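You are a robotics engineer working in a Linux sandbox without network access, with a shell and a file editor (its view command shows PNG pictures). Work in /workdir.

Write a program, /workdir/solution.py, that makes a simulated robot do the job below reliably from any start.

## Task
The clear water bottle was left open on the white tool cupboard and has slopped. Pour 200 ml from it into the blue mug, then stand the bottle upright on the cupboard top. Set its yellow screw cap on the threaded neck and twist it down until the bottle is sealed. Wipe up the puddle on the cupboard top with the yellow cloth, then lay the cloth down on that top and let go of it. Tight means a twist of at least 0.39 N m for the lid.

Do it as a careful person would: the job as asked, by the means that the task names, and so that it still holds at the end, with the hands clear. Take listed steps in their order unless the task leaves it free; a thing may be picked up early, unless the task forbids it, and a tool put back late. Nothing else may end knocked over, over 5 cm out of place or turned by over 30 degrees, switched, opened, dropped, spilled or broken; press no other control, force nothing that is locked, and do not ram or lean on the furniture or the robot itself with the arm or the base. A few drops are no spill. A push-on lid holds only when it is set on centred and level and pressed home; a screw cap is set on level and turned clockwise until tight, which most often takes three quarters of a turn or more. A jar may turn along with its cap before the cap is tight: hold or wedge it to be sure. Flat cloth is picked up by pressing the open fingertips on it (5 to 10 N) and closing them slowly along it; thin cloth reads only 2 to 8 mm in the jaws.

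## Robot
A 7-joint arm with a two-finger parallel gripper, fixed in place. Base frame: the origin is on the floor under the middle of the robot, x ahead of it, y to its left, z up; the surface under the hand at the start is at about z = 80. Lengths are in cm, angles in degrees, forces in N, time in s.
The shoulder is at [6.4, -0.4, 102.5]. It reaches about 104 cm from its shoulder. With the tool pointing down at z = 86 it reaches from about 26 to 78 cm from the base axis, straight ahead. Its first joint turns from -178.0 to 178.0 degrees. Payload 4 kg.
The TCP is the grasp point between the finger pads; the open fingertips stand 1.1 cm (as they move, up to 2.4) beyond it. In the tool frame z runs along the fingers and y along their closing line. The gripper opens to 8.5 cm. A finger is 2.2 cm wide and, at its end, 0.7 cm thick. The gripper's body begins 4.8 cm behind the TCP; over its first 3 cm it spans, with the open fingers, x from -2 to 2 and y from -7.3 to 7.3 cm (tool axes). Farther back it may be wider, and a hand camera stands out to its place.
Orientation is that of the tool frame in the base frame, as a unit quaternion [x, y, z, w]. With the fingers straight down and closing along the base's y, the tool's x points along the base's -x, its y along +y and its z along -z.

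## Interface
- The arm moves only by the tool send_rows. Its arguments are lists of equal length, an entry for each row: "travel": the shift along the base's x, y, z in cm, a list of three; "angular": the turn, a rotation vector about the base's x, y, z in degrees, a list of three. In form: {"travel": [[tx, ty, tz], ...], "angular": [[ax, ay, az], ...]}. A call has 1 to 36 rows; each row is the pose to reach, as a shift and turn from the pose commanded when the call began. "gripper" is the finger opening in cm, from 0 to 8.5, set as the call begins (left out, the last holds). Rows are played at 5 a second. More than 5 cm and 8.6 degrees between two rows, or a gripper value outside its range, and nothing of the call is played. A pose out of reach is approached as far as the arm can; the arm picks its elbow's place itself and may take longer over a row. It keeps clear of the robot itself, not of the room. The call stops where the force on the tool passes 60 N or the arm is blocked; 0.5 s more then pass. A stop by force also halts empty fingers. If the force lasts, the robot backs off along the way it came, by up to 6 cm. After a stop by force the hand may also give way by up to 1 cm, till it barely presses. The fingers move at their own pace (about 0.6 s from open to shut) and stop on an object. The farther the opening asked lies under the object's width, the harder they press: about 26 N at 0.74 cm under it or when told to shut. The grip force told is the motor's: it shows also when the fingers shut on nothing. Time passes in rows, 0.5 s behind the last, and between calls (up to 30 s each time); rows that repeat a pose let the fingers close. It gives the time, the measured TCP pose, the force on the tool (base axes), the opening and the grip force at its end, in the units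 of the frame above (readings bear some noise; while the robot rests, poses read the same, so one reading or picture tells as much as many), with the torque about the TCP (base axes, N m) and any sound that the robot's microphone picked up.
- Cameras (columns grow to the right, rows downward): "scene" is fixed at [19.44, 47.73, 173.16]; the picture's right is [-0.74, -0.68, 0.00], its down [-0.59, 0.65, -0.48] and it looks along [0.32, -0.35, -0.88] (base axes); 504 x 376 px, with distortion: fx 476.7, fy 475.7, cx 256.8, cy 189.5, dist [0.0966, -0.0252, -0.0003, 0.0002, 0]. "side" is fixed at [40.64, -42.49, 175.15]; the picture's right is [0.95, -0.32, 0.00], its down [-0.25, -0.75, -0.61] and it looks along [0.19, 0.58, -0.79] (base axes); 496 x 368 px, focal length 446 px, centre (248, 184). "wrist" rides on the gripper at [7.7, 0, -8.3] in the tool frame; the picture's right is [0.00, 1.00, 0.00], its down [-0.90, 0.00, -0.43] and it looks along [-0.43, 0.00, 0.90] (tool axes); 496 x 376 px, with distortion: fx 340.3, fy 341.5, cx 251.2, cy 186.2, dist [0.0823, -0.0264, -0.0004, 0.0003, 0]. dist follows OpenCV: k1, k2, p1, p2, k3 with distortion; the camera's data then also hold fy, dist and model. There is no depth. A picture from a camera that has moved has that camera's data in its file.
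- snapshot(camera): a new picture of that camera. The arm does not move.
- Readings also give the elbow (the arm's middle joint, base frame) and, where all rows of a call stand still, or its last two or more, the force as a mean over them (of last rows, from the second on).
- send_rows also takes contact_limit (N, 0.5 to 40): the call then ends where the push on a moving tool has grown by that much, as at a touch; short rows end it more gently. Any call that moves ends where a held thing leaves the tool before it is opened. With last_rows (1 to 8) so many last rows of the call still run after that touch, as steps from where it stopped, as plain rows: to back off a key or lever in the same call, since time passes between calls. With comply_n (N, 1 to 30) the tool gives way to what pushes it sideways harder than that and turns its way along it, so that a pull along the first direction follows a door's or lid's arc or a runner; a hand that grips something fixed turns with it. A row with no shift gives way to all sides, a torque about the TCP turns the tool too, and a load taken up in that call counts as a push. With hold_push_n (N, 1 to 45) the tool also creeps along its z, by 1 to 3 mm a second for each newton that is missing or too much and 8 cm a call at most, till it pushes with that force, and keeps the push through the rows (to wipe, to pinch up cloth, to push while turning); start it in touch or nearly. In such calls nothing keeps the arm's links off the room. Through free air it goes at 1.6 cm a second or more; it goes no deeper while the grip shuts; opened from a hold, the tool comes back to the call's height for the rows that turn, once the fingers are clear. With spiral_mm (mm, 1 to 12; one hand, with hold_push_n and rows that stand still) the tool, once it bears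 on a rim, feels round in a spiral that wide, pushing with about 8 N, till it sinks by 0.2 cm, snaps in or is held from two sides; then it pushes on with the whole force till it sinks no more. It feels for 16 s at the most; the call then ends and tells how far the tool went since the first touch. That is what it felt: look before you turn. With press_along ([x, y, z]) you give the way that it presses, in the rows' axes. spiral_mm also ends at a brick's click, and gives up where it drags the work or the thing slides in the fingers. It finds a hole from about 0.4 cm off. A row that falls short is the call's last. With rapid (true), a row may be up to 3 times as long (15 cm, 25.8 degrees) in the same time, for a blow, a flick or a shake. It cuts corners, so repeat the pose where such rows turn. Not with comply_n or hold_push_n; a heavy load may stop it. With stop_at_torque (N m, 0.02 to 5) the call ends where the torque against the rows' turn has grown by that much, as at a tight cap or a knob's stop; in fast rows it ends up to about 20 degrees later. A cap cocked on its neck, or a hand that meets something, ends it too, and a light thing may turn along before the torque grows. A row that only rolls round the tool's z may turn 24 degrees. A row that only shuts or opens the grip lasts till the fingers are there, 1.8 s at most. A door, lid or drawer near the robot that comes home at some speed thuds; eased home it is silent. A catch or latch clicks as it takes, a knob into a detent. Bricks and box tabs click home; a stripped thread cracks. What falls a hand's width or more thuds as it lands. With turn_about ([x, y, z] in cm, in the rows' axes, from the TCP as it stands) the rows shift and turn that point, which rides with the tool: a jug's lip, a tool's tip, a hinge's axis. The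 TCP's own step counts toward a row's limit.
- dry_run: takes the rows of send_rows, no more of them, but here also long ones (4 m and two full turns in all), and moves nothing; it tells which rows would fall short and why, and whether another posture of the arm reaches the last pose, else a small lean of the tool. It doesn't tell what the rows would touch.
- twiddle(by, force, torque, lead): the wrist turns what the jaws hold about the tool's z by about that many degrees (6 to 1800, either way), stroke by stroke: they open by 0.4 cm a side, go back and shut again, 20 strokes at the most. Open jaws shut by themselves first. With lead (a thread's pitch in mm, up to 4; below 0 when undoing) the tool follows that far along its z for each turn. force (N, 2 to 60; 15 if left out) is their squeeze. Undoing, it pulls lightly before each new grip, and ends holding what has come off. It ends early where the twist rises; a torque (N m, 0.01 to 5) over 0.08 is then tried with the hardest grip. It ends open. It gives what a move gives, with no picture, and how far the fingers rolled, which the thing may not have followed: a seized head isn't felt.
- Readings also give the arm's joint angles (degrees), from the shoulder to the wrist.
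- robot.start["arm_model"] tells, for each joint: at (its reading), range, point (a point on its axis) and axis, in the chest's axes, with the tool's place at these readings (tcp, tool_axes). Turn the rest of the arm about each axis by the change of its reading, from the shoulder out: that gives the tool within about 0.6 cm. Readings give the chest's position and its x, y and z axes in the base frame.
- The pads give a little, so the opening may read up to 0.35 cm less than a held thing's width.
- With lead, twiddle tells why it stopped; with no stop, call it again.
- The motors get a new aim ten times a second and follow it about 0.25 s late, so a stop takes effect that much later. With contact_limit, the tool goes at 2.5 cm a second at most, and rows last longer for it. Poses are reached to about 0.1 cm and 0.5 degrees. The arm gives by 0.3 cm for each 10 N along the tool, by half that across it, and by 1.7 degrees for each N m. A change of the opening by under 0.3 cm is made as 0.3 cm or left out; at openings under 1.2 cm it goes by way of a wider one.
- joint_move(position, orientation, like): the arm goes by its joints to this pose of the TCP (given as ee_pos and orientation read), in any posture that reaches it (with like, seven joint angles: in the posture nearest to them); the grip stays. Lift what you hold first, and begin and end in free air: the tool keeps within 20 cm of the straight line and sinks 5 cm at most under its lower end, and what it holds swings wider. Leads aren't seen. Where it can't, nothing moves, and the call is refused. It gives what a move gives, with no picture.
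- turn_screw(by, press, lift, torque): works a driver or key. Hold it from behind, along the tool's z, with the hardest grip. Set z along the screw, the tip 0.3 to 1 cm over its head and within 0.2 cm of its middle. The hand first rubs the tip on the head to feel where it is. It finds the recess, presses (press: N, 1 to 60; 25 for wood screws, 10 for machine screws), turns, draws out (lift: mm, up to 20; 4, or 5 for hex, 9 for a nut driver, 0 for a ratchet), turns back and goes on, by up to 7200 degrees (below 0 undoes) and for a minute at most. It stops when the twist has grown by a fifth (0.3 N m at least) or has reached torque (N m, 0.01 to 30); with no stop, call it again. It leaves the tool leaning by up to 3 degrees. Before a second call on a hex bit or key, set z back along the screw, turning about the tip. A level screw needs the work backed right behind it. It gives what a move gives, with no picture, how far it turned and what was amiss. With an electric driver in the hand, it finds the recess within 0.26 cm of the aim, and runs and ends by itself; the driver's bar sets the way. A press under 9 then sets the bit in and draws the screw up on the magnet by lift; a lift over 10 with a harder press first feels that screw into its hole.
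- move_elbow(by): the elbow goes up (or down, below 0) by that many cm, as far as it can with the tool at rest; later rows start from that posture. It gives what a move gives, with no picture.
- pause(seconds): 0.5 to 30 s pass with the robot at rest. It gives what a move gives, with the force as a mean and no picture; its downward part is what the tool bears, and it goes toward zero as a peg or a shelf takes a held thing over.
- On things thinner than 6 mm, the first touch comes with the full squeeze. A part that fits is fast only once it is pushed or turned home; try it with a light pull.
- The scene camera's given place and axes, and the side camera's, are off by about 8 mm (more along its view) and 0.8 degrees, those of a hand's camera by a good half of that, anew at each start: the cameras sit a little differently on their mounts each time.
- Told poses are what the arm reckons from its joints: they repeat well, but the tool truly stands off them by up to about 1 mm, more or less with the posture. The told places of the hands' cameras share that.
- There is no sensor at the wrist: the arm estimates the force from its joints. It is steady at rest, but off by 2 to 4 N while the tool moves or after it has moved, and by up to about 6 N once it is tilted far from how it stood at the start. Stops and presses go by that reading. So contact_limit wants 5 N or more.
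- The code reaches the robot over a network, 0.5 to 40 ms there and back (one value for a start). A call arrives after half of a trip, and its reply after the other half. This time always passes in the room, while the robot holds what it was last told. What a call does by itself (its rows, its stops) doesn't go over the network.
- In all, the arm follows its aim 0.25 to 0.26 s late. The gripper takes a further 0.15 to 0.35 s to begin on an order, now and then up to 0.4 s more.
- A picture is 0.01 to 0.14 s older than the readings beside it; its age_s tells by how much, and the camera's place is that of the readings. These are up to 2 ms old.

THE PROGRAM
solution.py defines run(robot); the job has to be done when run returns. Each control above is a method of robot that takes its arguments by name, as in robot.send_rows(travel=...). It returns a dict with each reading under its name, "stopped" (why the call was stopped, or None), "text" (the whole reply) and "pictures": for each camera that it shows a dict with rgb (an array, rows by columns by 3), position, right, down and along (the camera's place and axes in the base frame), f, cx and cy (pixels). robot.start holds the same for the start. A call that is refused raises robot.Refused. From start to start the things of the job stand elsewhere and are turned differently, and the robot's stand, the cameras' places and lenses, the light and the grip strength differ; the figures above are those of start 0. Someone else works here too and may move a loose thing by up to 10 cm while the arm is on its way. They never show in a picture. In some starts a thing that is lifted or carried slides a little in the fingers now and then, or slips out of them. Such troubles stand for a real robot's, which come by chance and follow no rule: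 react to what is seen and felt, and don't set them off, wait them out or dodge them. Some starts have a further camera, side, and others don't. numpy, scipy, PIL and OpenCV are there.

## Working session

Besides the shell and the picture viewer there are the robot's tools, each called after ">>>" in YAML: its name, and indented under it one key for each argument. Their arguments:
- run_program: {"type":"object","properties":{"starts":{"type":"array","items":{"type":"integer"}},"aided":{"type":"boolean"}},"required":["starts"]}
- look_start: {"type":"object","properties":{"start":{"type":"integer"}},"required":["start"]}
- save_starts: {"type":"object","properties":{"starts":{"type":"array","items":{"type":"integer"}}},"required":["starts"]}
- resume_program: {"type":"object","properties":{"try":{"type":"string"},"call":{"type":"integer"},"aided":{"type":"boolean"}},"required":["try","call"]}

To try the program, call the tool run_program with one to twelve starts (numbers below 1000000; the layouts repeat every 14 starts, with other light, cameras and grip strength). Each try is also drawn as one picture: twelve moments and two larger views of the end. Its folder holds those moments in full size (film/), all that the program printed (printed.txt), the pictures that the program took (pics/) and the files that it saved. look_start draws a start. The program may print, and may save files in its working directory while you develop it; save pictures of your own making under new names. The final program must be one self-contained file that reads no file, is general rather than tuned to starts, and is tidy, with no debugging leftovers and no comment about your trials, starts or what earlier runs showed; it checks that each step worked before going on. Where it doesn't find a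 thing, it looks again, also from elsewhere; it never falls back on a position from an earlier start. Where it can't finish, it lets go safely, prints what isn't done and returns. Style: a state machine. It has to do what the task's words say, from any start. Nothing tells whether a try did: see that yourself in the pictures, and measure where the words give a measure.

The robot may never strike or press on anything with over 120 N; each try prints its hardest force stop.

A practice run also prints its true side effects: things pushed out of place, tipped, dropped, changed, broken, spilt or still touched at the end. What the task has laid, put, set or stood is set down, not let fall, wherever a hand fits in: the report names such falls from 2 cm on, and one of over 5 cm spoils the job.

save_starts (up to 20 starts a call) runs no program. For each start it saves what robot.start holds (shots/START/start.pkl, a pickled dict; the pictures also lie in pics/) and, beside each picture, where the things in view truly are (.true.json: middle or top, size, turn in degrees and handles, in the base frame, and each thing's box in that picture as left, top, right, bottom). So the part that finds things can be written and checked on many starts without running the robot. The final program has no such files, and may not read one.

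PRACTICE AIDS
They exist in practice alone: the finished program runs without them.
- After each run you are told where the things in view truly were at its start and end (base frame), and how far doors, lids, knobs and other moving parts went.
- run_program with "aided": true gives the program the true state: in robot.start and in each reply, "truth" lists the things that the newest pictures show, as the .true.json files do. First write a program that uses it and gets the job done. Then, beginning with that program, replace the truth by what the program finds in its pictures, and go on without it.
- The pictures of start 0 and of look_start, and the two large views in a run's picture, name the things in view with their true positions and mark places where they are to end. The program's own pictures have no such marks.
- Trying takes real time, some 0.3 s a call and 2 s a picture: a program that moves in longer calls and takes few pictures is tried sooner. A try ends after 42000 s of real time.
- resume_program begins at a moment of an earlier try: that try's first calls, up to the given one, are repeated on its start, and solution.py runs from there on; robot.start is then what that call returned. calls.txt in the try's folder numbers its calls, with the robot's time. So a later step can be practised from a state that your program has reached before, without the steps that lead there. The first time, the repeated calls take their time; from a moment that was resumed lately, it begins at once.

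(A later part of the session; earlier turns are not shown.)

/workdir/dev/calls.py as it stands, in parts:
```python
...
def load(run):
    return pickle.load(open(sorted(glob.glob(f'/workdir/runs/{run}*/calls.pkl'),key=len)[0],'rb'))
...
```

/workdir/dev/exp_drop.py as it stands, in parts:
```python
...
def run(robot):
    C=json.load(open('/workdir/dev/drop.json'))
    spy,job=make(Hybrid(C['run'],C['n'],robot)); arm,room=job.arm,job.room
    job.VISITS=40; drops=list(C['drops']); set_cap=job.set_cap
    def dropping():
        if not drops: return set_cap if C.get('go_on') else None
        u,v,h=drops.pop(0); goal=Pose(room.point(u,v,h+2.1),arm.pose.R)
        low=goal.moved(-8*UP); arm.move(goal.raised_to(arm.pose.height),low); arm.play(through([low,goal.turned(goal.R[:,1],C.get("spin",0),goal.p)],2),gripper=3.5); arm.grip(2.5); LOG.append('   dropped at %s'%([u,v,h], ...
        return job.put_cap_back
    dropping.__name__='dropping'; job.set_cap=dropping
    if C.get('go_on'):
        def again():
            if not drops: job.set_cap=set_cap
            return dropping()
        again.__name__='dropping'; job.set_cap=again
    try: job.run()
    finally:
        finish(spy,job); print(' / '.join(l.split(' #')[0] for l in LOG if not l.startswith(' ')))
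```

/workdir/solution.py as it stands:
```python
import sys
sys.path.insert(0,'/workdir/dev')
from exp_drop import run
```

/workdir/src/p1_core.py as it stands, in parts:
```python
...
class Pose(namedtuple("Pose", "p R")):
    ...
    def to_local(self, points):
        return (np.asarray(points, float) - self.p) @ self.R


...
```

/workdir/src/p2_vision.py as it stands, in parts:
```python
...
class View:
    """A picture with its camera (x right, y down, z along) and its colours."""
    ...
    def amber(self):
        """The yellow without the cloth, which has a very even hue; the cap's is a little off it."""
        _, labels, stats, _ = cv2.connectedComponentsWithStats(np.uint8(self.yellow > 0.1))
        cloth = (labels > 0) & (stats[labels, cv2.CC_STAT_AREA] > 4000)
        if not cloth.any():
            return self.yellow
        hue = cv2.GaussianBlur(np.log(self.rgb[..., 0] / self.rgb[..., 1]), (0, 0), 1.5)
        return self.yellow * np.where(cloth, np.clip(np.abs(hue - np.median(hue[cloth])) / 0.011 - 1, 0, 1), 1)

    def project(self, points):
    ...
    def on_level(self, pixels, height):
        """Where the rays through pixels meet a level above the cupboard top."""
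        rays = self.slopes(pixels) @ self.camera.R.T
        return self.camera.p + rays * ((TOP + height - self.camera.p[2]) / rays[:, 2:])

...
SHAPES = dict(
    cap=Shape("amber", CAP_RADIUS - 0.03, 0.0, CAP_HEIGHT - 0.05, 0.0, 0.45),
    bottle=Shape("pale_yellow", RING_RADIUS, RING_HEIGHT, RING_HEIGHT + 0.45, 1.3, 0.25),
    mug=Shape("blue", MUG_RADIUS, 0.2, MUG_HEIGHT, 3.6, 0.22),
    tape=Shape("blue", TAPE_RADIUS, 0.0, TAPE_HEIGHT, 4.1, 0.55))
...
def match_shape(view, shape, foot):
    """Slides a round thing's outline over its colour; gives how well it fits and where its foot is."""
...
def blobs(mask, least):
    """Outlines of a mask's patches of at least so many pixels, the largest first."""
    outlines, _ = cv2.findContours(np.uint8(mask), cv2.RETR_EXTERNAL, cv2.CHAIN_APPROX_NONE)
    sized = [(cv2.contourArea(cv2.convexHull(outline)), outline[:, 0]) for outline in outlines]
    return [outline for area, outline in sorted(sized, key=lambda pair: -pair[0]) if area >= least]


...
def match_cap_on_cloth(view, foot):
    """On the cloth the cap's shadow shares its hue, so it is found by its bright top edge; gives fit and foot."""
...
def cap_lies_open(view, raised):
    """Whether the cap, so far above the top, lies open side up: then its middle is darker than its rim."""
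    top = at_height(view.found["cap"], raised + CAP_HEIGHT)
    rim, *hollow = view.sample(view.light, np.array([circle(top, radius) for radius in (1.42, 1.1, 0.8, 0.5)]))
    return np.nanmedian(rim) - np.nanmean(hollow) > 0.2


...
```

View /workdir/view/a.png

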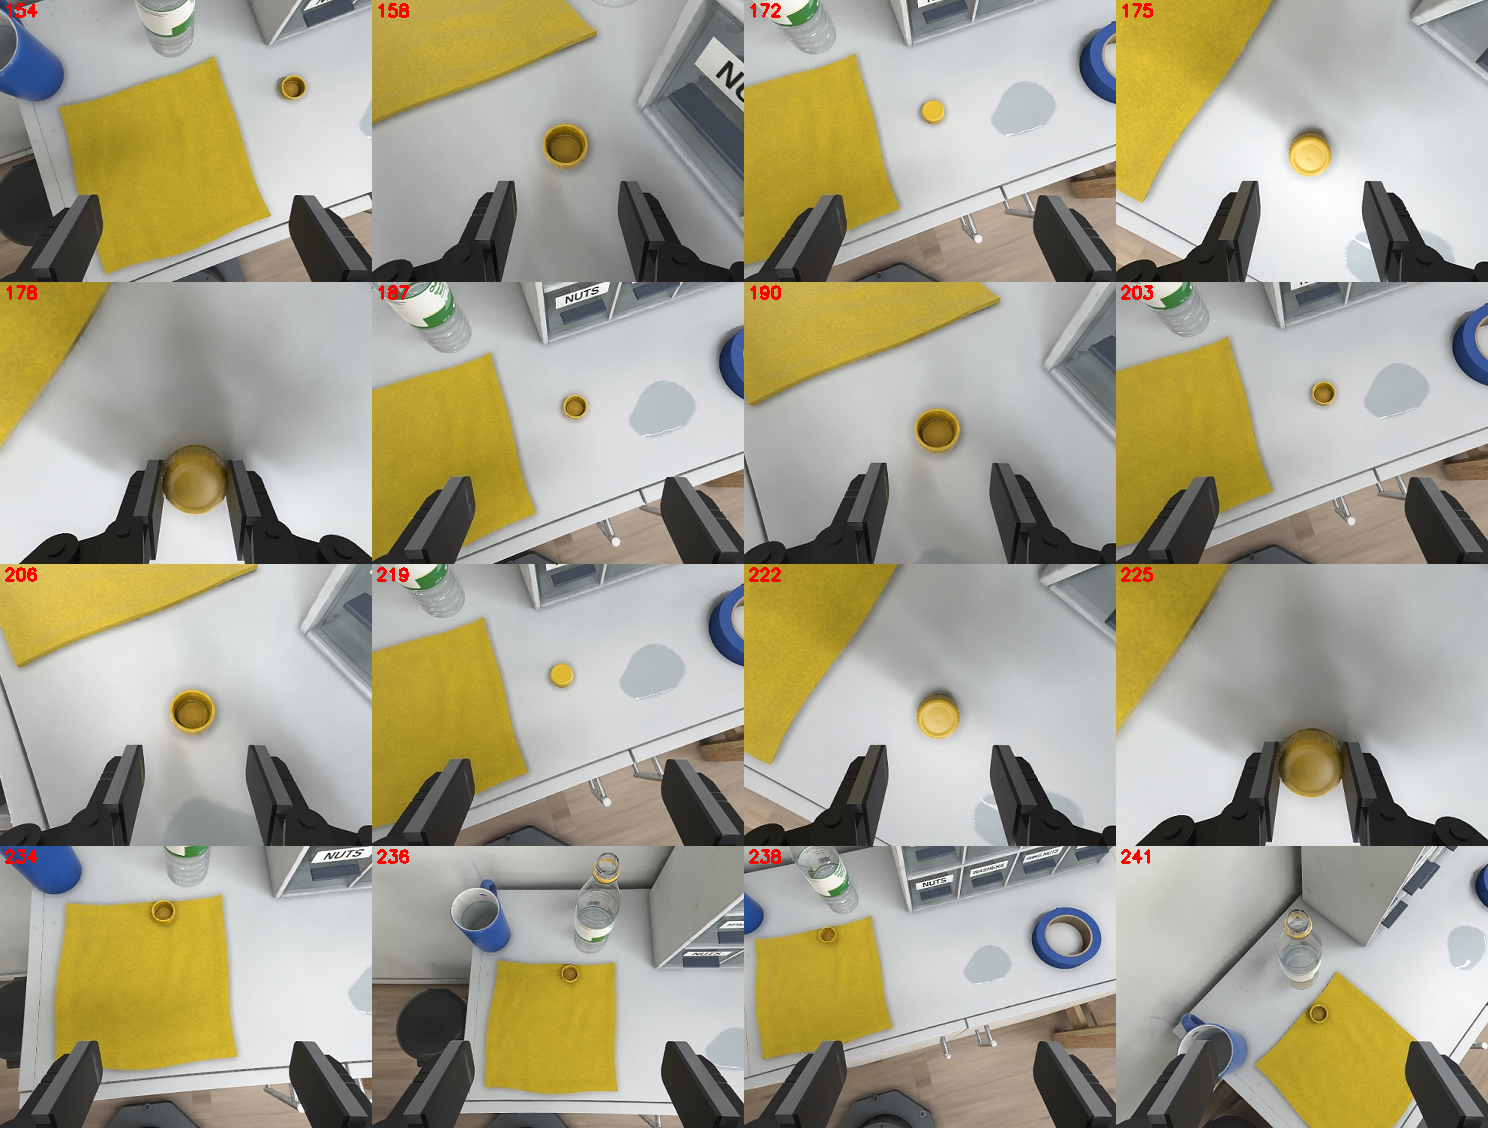

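```bash
cd /workdir; python3 - <<'E'
import sys; sys.path.insert(0,'dev'); from calls import *
cs=load('057_start1034')['calls']
for a,b in ((159,168),(191,199),(207,215)):
  for c in cs[a-1:b]:
    t=c['truth']['lid']; R=Ro.from_quat(c['orientation']).as_matrix(); print(c['n'],'r%d'%len(c['args']['travel']),c['args'].get('gripper'),'lid',t['centre'],t['tilt'],'local',(np.array(t['centre'])-c['ee_pos'])@R,'z %.2f'%c['ee_pos'][2],'F',np.array(c['force']),c['grip_width'],c['stopped'])
  print()
E
python3 - <<'E'
import sys; sys.path.insert(0,'/workdir/dev'); from ed import *
sub('src/p2_vision.py','''        return self.yellow * np.where(cloth, np.clip(np.abs(hue - np.median(hue[cloth])) / 0.011 - 1, 0, 1), 1)
''','''        unlike = np.clip(np.abs(hue - np.median(hue[cloth])) / 0.011 - 1, 0, 1) * self.yellow
        return np.where(cloth, cv2.morphologyEx(unlike, cv2.MORPH_OPEN, np.ones((9, 9))), self.yellow)
''')
E
cat > /tmp/t.py <<'E'
import sys,pickle,json; sys.path[:0]=['/workdir/dev','/workdir/src']
from p5_job import *; from calls import load
np.set_printoptions(precision=2,suppress=True); ims=[]
pics=[load('057_start1034')['calls'][n-1]['pic'] for n in (234,236,238,241,244)]+[load('056_start1034')['calls'][n-1]['pic'] for n in (139,154,158)]
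for n in (556,559,713,715):
    p='/workdir/runs/053_start1034/pics/%d_wrist'%n; pic=json.load(open(p+'.json')); pic['rgb']=cv2.imread(p+'.png')[...,::-1]; pics.append(pic)
for pic in pics:
    v=View(pic); o=''
    for b in blobs(v.amber>.4,25)[:8]:
        g=v.on_level((b.min(0)+b.max(0))/2,.6)[0]; w=np.ptp(b,axis=0).max()*v.camera.to_local(g)[2]/v.lens[0,0]/3.14
        if .6<w<2.2:
            f,p=match_cap_on_cloth(v,g); v.found['cap']=p; o+=' [w %.1f edge %.2f open %d shape %.2f]'%(w,f,cap_lies_open(v,.5),match_shape(v,SHAPES['cap'],g)[0])
    print(o); ims.append(cv2.resize(np.uint8(np.clip(v.rgb[...,::-1]*.5+v.amber[...,None]*[0,0,200],0,255)),(372,282)))
cv2.imwrite('/workdir/view/a.png',np.vstack([np.hstack(ims[i:i+4]) for i in range(0,len(ims),4)]))
E
python3 /tmp/t.py
```

```text
159 r6 None lid [53.9, 26.3, 81.2] 0 local [ 7.86 -5.58 11.64] z 82.54 F [-0.8 -0.7 -1. ] 5.01 None
160 r2 None lid [53.9, 26.3, 81.2] 0 local [ 8.16 -5.52 11.62] z 82.46 F [-0.5  0.  -0.8] 5.01 None
161 r4 2.5 lid [62.5, 14.9, 80.7] 180 local [-0.75 -0.1   1.85] z 82.46 F [-0.4  0.1 -0.6] 3.16 None
162 r28 None lid [59.1, 12.4, 81.7] 90 local [-0.75 -0.12  1.92] z 82.68 F [-0.8 -1.2  1.9] 3.16 None
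163 r4 4.2 lid [58.7, 12.4, 81.6] 90 local [-0.53 -0.57  1.88] z 82.69 F [-0.8 -1.2  2. ] 4.2 None
164 r21 None lid [58.7, 12.4, 81.6] 90 local [ 0.59 -0.5   2.05] z 82.48 F [-1.2 -0.4 -0.4] 4.2 None
165 r4 2.5 lid [59.0, 12.6, 81.6] 90 local [ 0.58 -0.14  2.08] z 82.48 F [-0.5 -0.4 -0.8] 3.16 None
166 r24 None lid [59.2, 12.4, 80.7] 1 local [ 0.55 -0.13  2.11] z 82.67 F [-1.9  1.   3.4] 3.16 None
167 r4 4.2 lid [59.2, 12.4, 80.6] 0 local [ 0.62 -0.13  2.19] z 82.67 F [-2.   0.9  3.4] 4.24 None
168 r4 5.0 lid [59.2, 12.4, 80.6] 0 local [ 0.62 -0.13  2.19] z 82.67 F [-1.9  1.1  3.5] 5.04 None

191 r6 None lid [61.4, 13.5, 94.1] 0 local [10.15  1.49 -5.96] z 82.49 F [-0.4 -0.3 -0.7] 5.01 None
192 r4 2.5 lid [60.2, 12.1, 80.7] 180 local [-0.76 -0.07  1.88] z 82.50 F [-0.3  0.   0.3] 3.12 None
193 r26 None lid [59.2, 12.5, 81.8] 90 local [-0.85 -0.    1.83] z 82.66 F [-1.5 -0.4  2.6] 3.12 None
194 r4 4.2 lid [59.2, 12.5, 81.8] 90 local [-0.85 -0.    1.83] z 82.66 F [-1.9 -1.1  2.6] 4.24 None
195 r21 None lid [59.2, 12.5, 81.8] 90 local [ 0.63 -0.1   1.83] z 82.49 F [ 1.   0.4 -1. ] 4.24 None
196 r4 2.5 lid [60.1, 11.0, 80.7] 180 local [-1.33 -0.07  1.2 ] z 82.49 F [ 0.7  0.5 -1.1] 3.12 None
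197 r24 None lid [59.7, 11.7, 82.6] 90 local [-1.39 -0.04  1.24] z 82.66 F [-0.9 -0.8  1.9] 3.12 None
198 r4 4.2 lid [59.7, 11.7, 82.6] 90 local [-1.39 -0.04  1.24] z 82.66 F [-0.7 -0.9  2. ] 4.2 None
199 r4 5.0 lid [59.7, 11.7, 82.6] 90 local [-1.39 -0.04  1.24] z 82.66 F [-0.5 -0.9  2. ] 5.01 None

207 r6 None lid [59.7, 11.7, 82.6] 90 local [ 1.61 -0.26  1.8 ] z 82.52 F [ 0.2 -1.6 -0.1] 5.01 None
208 r4 2.5 lid [60.3, 10.2, 80.7] 180 local [-0.88 -0.08  1.81] z 82.54 F [ 0.4 -1.5  0. ] 3.16 None
209 r26 None lid [59.2, 12.4, 81.8] 90 local [-0.95 -0.08  1.89] z 82.64 F [-2.2 -0.3  1.5] 3.16 None
210 r4 4.2 lid [59.5, 12.8, 81.6] 90 local [-0.67  0.38  1.92] z 82.64 F [-2.1 -0.4  1.6] 4.24 None
211 r21 None lid [59.5, 12.8, 81.6] 90 local [0.52 0.36 2.06] z 82.53 F [-0.8  0.8 -0.5] 4.24 None
212 r4 2.5 lid [59.1, 12.6, 81.6] 90 local [ 0.53 -0.09  2.09] z 82.54 F [-1.1  0.6 -1.1] 3.12 None
213 r24 None lid [59.2, 12.4, 80.7] 0 local [ 0.53 -0.09  2.07] z 82.63 F [-1.8 -1.9  1.5] 3.12 None
214 r4 4.2 lid [59.2, 12.4, 80.6] 0 local [ 0.6  -0.09  2.16] z 82.64 F [-0.3 -0.8  1.5] 4.16 None
215 r4 5.0 lid [59.2, 12.4, 80.6] 0 local [ 0.6  -0.09  2.16] z 82.64 F [-0.2 -0.9  1.7] 4.97 None

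 [w 1.3 edge 0.44 open 1 shape 0.32]
 [w 1.3 edge 0.58 open 1 shape 0.22] [w 1.6 edge 0.53 open 0 shape 0.08] [w 0.8 edge 0.44 open 0 shape 0.08]
 [w 1.3 edge 0.32 open 1 shape 0.32]
 [w 1.4 edge 0.89 open 1 shape 0.07] [w 1.3 edge 0.32 open 0 shape 0.09]
 [w 1.2 edge 0.19 open 0 shape 0.26]
 [w 1.0 edge 0.24 open 0 shape 0.85]
 [w 1.3 edge 0.98 open 0 shape 0.17]
 [w 1.3 edge 0.97 open 0 shape 0.06]
 [w 0.9 edge 0.13 open 1 shape 0.70]
 [w 1.1 edge 0.14 open 1 shape 0.89] [w 1.0 edge 0.21 open 0 shape 0.09]
 [w 0.9 edge 0.24 open 0 shape 0.73]
 [w 1.6 edge 0.57 open 0 shape 0.08] [w 1.0 edge 0.32 open 0 shape 0.69] [w 0.8 edge 0.52 open 0 shape 0.08]
```

View /workdir/view/a.png

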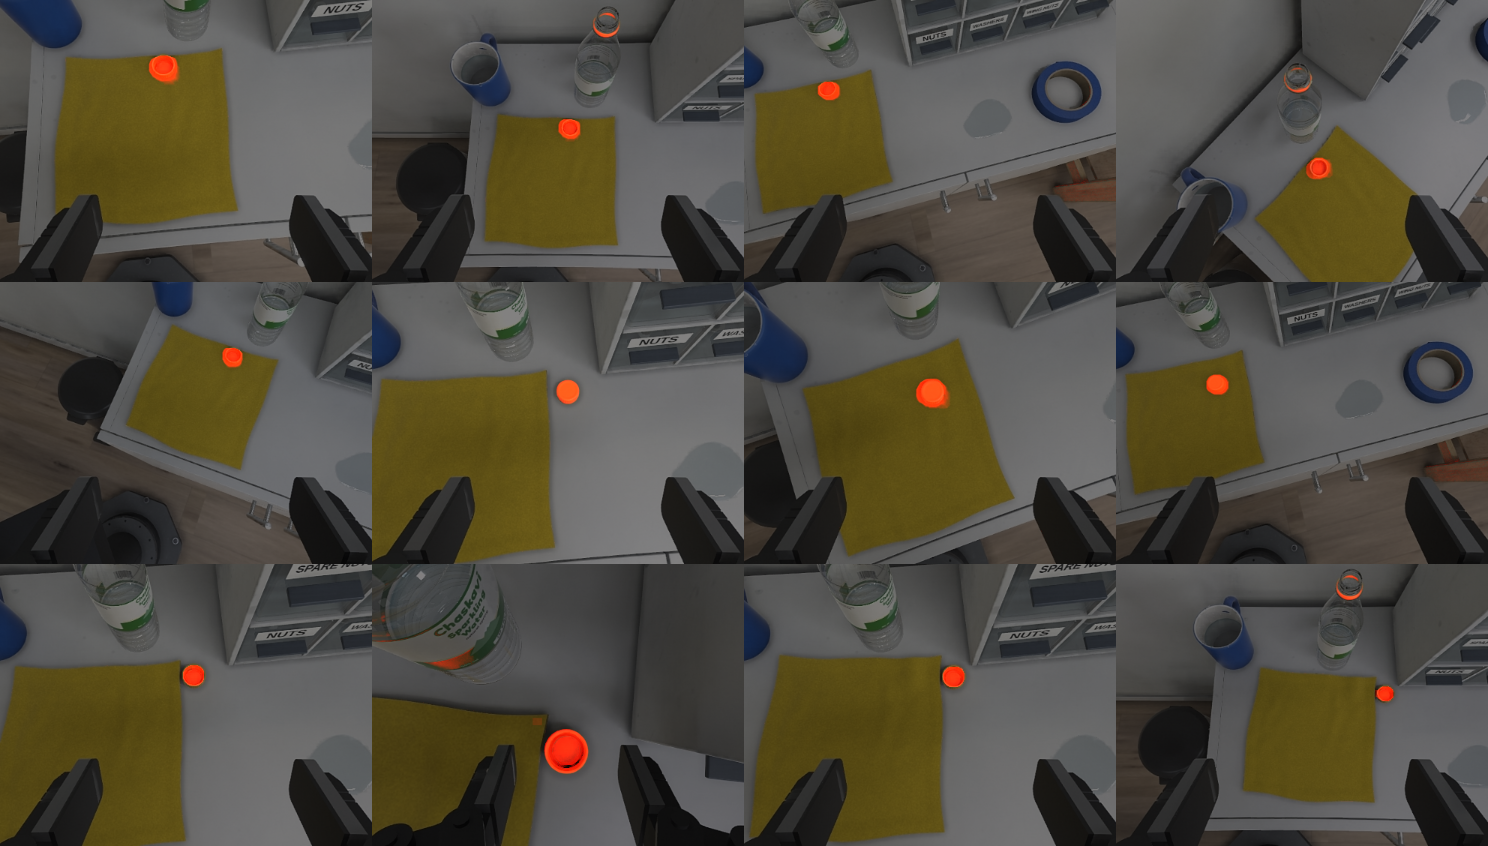

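```bash
cd /workdir; ls; wc -l src/*; cat dev/build.py; cat dev/use.sh
```

```text
dev
pics
runs
shots
solution.py
solution_041.py
solution_053.py
src
src_bak1
src_bak2
src_bak3
src_bak4
src_bak5
start0
view
      0 src/__pycache__
    441 src/p1_core.py
    296 src/p2_vision.py
    300 src/p3_eyes.py
    297 src/p4_job.py
    632 src/p5_job.py
   1966 total
import re,sys
parts=[re.sub(r'^from p\d_\w+ import \*\n+','',open('/workdir/src/%s.py'%n).read()).strip('\n') for n in('p1_core','p2_vision','p3_eyes','p4_job','p5_job')]
s='\n\n\n'.join(parts)+'\n'; open('/workdir/solution.py','w').write(s); compile(s,'solution.py','exec')
print(len(s.splitlines()),'lines'); [print('long',i+1,len(l),l.strip()[:50]) for i,l in enumerate(s.splitlines()) if len(l)>120]
printf "import sys\nsys.path.insert(0,'/workdir/dev')\nfrom $1 import run\n" > /workdir/solution.pywc: src/__pycache__: Is a directory
```

```bash
cd /workdir; cat src/p3_eyes.py
```

```text
from p2_vision import *


class Eyes:
    """Takes pictures and keeps the room up to date. The sightings of things that
    stand still also tell how the hand camera really sits on its mount."""

    def __init__(self, robot, arm, room):
        self.robot, self.arm, self.room = robot, arm, room
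        self.shapes = dict(SHAPES)
        self.fixed = {name: View(picture) for name, picture in robot.start["pictures"].items() if name != "wrist"}
        self.known_blue = dict.fromkeys(self.fixed, False)
        self.learn_blue()
        self.error = np.zeros(6)  # shift and turn of the hand camera, in its own axes
        self.views = []
        self.tracks = []  # one for each stay of a thing at one place
        self.current = {}  # name -> its present track
        first = self._hand_view(robot.start["pictures"]["wrist"])
        self.mount = Pose(arm.pose.to_local(first.told.p), arm.pose.R.T @ first.told.R)

    def _hand_view(self, picture):
        view = View(picture)
        view.camera = self._corrected(view.told, self.error)
        view.hide_fingers(self.arm.pose, self.arm.width)
        self.views.append(view)
        return view

    @staticmethod
    def _corrected(told, error):
        return Pose(told.to_base(error[:3]), told.R @ Rotation.from_rotvec(error[3:], degrees=True).as_matrix())

    def pose_for(self, target, heading, pitch, distance, roll=0.0):
        """Tool pose from which the camera sees a target a little above the picture's middle."""
        along = direction(heading, pitch)
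        x, y, z = pointing(heading, pitch + 6).T
        axes = rotation(along, roll) @ np.column_stack([y, -x, z]) @ self.mount.R.T
        return Pose(target - distance * along - axes @ self.mount.p, axes)

    def snap(self):
        return self._hand_view(self.robot.snapshot(camera="wrist")["pictures"]["wrist"])

    def look(self, skip=()):
        """Takes a picture with the hand camera and notes the things in it."""
        view = self.snap()
        self.note(view, skip)
        return view

    def note(self, view, skip=()):
        """Enters what a picture shows; a thing that is off its old line of sight has been moved."""
        for name, foot in self._round_things(view, skip).items():
            shape, track = self.shapes[name], self.current.get(name)
            anchor = at_height(foot, (shape.low + shape.high) / 2)
            ray = anchor - view.camera.p
            leeway = 0.4 + np.linalg.norm(ray) / 50
            if not track or np.linalg.norm(np.cross(track["anchor"] - anchor, unit(ray))) > leeway:
                track = self.current[name] = dict(anchor=anchor, sightings=[])
                self.tracks.append(track)
            track["sightings"].append((view.told, unit(ray @ view.camera.R)))
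            view.found[name] = foot
        self._adjust()
        if "mug" in view.found:
            self._note_handle(view)
        if "cap" in view.found:
            self.room.cap_lies_open = cap_lies_open(view, CLOTH_HEIGHT * self.room.on_cloth(view.found["cap"]))
        self._note_cloth(view)
        self._note_puddle(view)

    def forget(self, name):
        """Drops what is known of a thing's place."""
        for table in (self.current, self.room.places, self.room.outlines):
            table.pop(name, None)

    def is_sure_of(self, name):
        """Whether two pictures have shown a round thing at the same place."""
        return name in self.current and len(self.current[name]["sightings"]) > 1

    def _round_things(self, view, skip):
        """The round things that show: each is tried where it was, and on the patches of its colour."""
        guesses = [(name, foot) for name, foot in self.room.places.items() if name in self.shapes]
        for name, shape in self.shapes.items():
            for outline in blobs(getattr(view, shape.colour) * view.clear > 0.4, 25)[:8]:
                guess = view.on_level((outline.min(0) + outline.max(0)) / 2, (shape.low + shape.high) / 2)[0]
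                width = np.ptp(outline, axis=0).max() * view.camera.to_local(guess)[2] / view.lens[0, 0]
                strayed = self.is_sure_of(name) and apart(guess, self.room.places[name]) > 15
                if 0.6 < width / (2 * shape.radius) < 2.2 and self.room.on_top(guess, -4.0) and not strayed:
                    guesses.append((name, guess))
        matches = [(*self._match(view, name, guess), name) for name, guess in guesses if name not in skip]
        things, taken = {}, np.zeros_like(view.clear)
        for fit, foot, name in sorted(matches, key=lambda match: -match[0]):
            shape = self.shapes[name]
            if fit > shape.least and name not in things:
                body = view.paint(cylinder(foot, shape.radius, shape.high, shape.low)) * getattr(view, shape.colour)
                if (body * taken).sum() < 0.5 * body.sum():
                    things[name], taken = foot, np.maximum(taken, body > 0)
        return things

    def _match(self, view, name, guess):
        if name == "cap" and self.room.on_cloth(guess):
            return match_cap_on_cloth(view, guess)
        return match_shape(view, self.shapes[name], guess)

    def _adjust(self):
        """Fits the camera's mounting error and the things' places to all sightings."""
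        if not self.tracks:
            return
        index, told, rays = zip(*[(i, told, ray) for i, track in enumerate(self.tracks)
                                  for told, ray in track["sightings"]])
        eyes, axes = np.array([pose.p for pose in told]), np.array([pose.R for pose in told])
        anchors = np.array([track["anchor"] for track in self.tracks])

        def misses(guess):
            anchors[:, :2] = guess[6:].reshape(-1, 2)
            offsets = np.einsum("nij,ni->nj", axes, anchors[list(index)] - eyes) - guess[:3]
            offsets = offsets @ Rotation.from_rotvec(guess[3:6], degrees=True).as_matrix()
            noise = 0.04 + 0.0015 * offsets[:, 2:]
            return np.concatenate([(np.cross(offsets, rays) / noise).ravel(), guess[:3] / 0.4, guess[3:6] / 0.4])

        fit = least_squares(misses, np.concatenate([self.error, anchors[:, :2].ravel()]), loss="soft_l1", f_scale=2)
        self.error = fit.x[:6]
        for track, place in zip(self.tracks, fit.x[6:].reshape(-1, 2)):
            track["anchor"][:2] = place
        for view in self.views:
            view.camera = self._corrected(view.told, self.error)
        self.room.places.update({name: at_height(track["anchor"], 0) for name, track in self.current.items()})

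    def _note_handle(self, view):
        """Votes for the heading of the mug's handle: blue beside the mug's own outline."""
        foot = self.room.places["mug"]
        body = view.paint(cylinder(foot, MUG_RADIUS + 0.4, MUG_HEIGHT))
        headings = np.arange(0, 360, 10)
        bow = [(5.0, 8.0), (6.2, 7.6), (7.1, 6.4), (7.2, 5.0), (6.5, 3.6), (5.2, 2.7)]
        points = np.array([[at_height(foot + out * direction(heading), h) for out, h in bow] for heading in headings])
        votes = np.nansum(view.sample((view.blue - 0.5) * (1 - body), points), axis=1)
        track = self.current["mug"]
        track["votes"] = track.get("votes", 0) + votes + (np.roll(votes, 1) + np.roll(votes, -1)) / 2
        self.room.handle = headings[track["votes"].argmax()]

    def _note_cloth(self, view):
        """Takes the cloth's outline from a picture that shows all of it."""
        outlines = blobs(view.yellow * view.clear > 0.5, 1500)
        if outlines:
            inner = cv2.erode(view.clear, np.ones((5, 5)), borderValue=0)
            outline = view.on_level(cv2.approxPolyDP(outlines[0], 1.5, True)[:, 0], 0.4)
            if (len(outline) > 2 and area_of(outline) > 50 and self.room.on_top(middle_of(outline))
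                    and inner[outlines[0][:, 1], outlines[0][:, 0]].mean() > 0.93):
                self.room.outlines["cloth"] = outline
                view.found["cloth"] = middle_of(outline)

    def _note_puddle(self, view):
        """Keeps the largest wet patch seen, as a picture may show only a part of it."""
        patches = wet_patches(view, self.room)
        if patches:
            self.room.outlines["puddle"] = max(patches[0], self.room.outlines.get("puddle", patches[0]), key=area_of)
            view.found["puddle"] = middle_of(patches[0])

    def guess_cupboard(self):
        """Places the cupboard roughly, starting from the cloth on it; False if no picture shows the cloth."""
        views = [*self.fixed.values(), *self.views]
        outlines = [view.on_level(outline, 0.4) for view in views for outline in blobs(view.yellow > 0.5, 400)[:1]]
        outlines = [outline for outline in outlines if 100 < area_of(outline) < 900]
        if not outlines:
            return False
        self.room.outlines["cloth"] = max(outlines, key=area_of)
        self.room.frame = frame_at(search_furniture(views, middle_of(self.room.outlines["cloth"])))
        return True

    def fit_cupboard(self):
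        """Places the cupboard closely, from the hand camera's pictures; gives how well it fits."""
        stages = [(4.0, 1.0, 4.0), (2.0, 0.5, 2.5), (0.9, 0.3, 1.5), (0.7, 0.12, 1.0), (0.7, 0.04, 1.0)]
        place, fit = refine_furniture(self.views, np.array([*self.room.frame.p[:2], self.room.ahead - 90]), stages)
        self.room.frame = frame_at(place)
        return fit

    def renew_fixed(self):
        """Takes new pictures with the fixed cameras."""
        self.fixed = {name: View(self.robot.snapshot(camera=name)["pictures"][name]) for name in self.fixed}

    def learn_blue(self):
        """Notes where the fixed cameras' pictures show blue while the mug's place is known."""
        for name, view in self.fixed.items():
            self.known_blue[name] |= cv2.dilate(view.blue, np.ones((5, 5))) > 0.25

    def mug_has_moved(self):
        """Whether a fixed camera now shows blue near the mug where there was none before."""
        self.renew_fixed()
        mug, shares = self.room.places["mug"], []
        for name, view in self.fixed.items():
            new = (view.blue > 0.6) * ~self.known_blue[name] * view.paint(cylinder(mug, 15.0, MUG_HEIGHT))
            shares.append(new.sum() / max(view.paint(cylinder(mug, MUG_RADIUS, MUG_HEIGHT)).sum(), 100))
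        return max(shares, default=0.0) > 0.04

    def cloth_has_moved(self):
        """Whether the hand camera, from close above, now sees bare top where the cloth's inner part was."""
        view, middle = self.snap(), self.room.place_of("cloth")
        inner = circle(at_height(middle, 0.4), 0.6 * abs(self.room.gap_to("cloth", middle)))
        return np.mean(view.sample(view.yellow, inner[None]) < 0.3) > 0.15

    def height_of_grip(self, axes, before):
        """How high on the bottle the fingers are, given its axes (x up, z away from the hand) and the last height.

        The neck ring is just out of the picture until the bottle slides down; None if it does not show.
        """
        view, heights = self.snap(), before + np.arange(-1, 3.2, 0.05)

        def yellow(up, sideways):
            points = [[(RING_HEIGHT + up - height, y, -RING_RADIUS) for y in sideways] for height in heights]
            return np.nan_to_num(view.sample(view.yellow, Pose(self.arm.pose.p, axes).to_base(points))).mean(1)

        middle = np.linspace(-0.5, 0.5, 5)
        scores = yellow(0.08, middle) - yellow(-0.12, middle) - yellow(0.15, (-2.3, -2.1, 2.1, 2.3))
        return np.average(heights, weights=scores > 0.6) if scores.max() > 0.6 else None


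# ------------------------------------------------------------------- pouring

def bottle_volume(level, tilt=0.0):
    """Water (ml) under a level, taken from the middle of the foot, in a bottle tilted so far."""
    height, slice_ = np.linspace(BORE_HEIGHTS[0], BOTTLE_HEIGHT, 210, retstep=True)
    radius, tilt = np.interp(height, BORE_HEIGHTS, BORE_RADII), np.radians(max(tilt, 1.0))
    cut = np.clip((np.asarray(level)[..., None] - height * np.cos(tilt)) / np.sin(tilt) / radius, -1, 1)
    return (radius ** 2 * (np.pi - np.arccos(cut) + cut * np.sqrt(1 - cut * cut))).sum(-1) * slice_


class Flow:
    """Reckons how much has run out of the bottle.

    It follows many guesses of the first fill and of the true tilt through a model of
    the flow over the lip, and weighs them by how the bottle gets lighter. The force
    reading is steady only while the arm rests, so each rest has an offset of its own.
    """
    WEIR = 30.0  # ml a second with the water 1 cm over the lip
    LAG = 0.25  # seconds, of the arm behind its rows
    ROW = 0.2  # seconds
    ON, BACK = 4.0, 5.0  # degrees a row

    def __init__(self, fill, doubt):
        heads, tilts = np.linspace(0, 8, 161), np.arange(121)
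        lips = BOTTLE_HEIGHT * np.cos(np.radians(tilts)) - LIP_RADIUS * np.sin(np.radians(tilts))
        # ml a second, by tilt and content
        self.table = np.array([np.interp(np.arange(520), bottle_volume(lip + heads, tilt), self.WEIR * heads ** 2)
                               for tilt, lip in zip(tilts, lips)])
        self.safe_tilt = tilts[self.table[:, int(fill + 2.5 * doubt)] == 0].max() - 3.0  # nothing flows yet
        fills, self.skews = np.array(list(product(np.linspace(-3, 3, 61), np.linspace(-3, 3, 19)))).T
        self.prior = fills ** 2 + self.skews ** 2
        self.first = np.maximum(fill + doubt * fills, 0)
        self.left = self.first.copy()
        self.time, self.tilt, self.rests = 0.0, 0.0, []

    @property
    def weights(self):
        """How likely each guess is; a stray weighing counts for little."""
        misfit = self.prior + sum(5 * np.log1p(((rest - np.median(rest, axis=0)) / 2.6) ** 2).sum(0)
                                  for rest in self.rests if rest)
        weights = np.exp((misfit.min() - misfit) / 2)
        return weights / weights.sum()

    @property
    def poured(self):
        return self.weights @ (self.first - self.left)

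    @property
    def remaining(self):
        return self.weights @ self.left

    def _drain(self, left, seconds, tilt_at):
        """What is left after that time, with the tilt given for each moment of it."""
        count = int(seconds / 0.05) + 1
        for moment in (np.arange(count) + 0.5) * seconds / count:
            cells = np.broadcast_arrays(tilt_at(moment), left)
            left = left - seconds / count * map_coordinates(self.table, cells, order=1, mode="nearest")
        return left

    def turned(self, rows, tilt, time):
        """Notes a call that turned the bottle to this tilt over its last rows, and ended then."""
        end = time - self.time - 0.5 + self.LAG
        self.left = self._drain(self.left, time - self.time, lambda moment: self.skews + np.interp(
            moment, [end - rows * self.ROW, end], [self.tilt, tilt]))
        self.time, self.tilt = time, tilt
        self.rests.append([])

    def weighed(self, upward_force, tilt, time):
        """Notes the mean force over a short rest that ended then. It is of no use if the arm still crept."""
        middle = self._drain(self.left, time - 0.5 - self.time, lambda _: tilt + self.skews)
        if abs(tilt - self.tilt) < 0.3:
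            self.rests[-1].append(upward_force / 0.00981 + middle)
        self.left, self.time, self.tilt = self._drain(middle, 0.5, lambda _: tilt + self.skews), time, tilt

    def outcomes(self, further, waits, caution=0.0):
        """Totals poured if the bottle is turned on by these angles, kept there so long and turned back."""
        further, waits = np.broadcast_arrays(np.atleast_1d(further), waits)
        guesses = np.searchsorted(np.cumsum(self.weights), np.linspace(0.02, 0.98, 25))[:, None]
        turning = np.ceil(further / self.ON) * self.ROW
        start, back = self.tilt + self.skews[guesses], self.LAG + turning + waits

        def tilt_at(moment):
            return (start + further * np.clip((moment - self.LAG) / np.maximum(turning, 1e-6), 0, 1)
                    - np.maximum(moment - back, 0) * self.BACK / self.ROW)

        more = self.left[guesses] - self._drain(self.left[guesses], back.max() + 1.0, tilt_at)
        return self.poured + more.mean(0) + caution * more.std(0)
```

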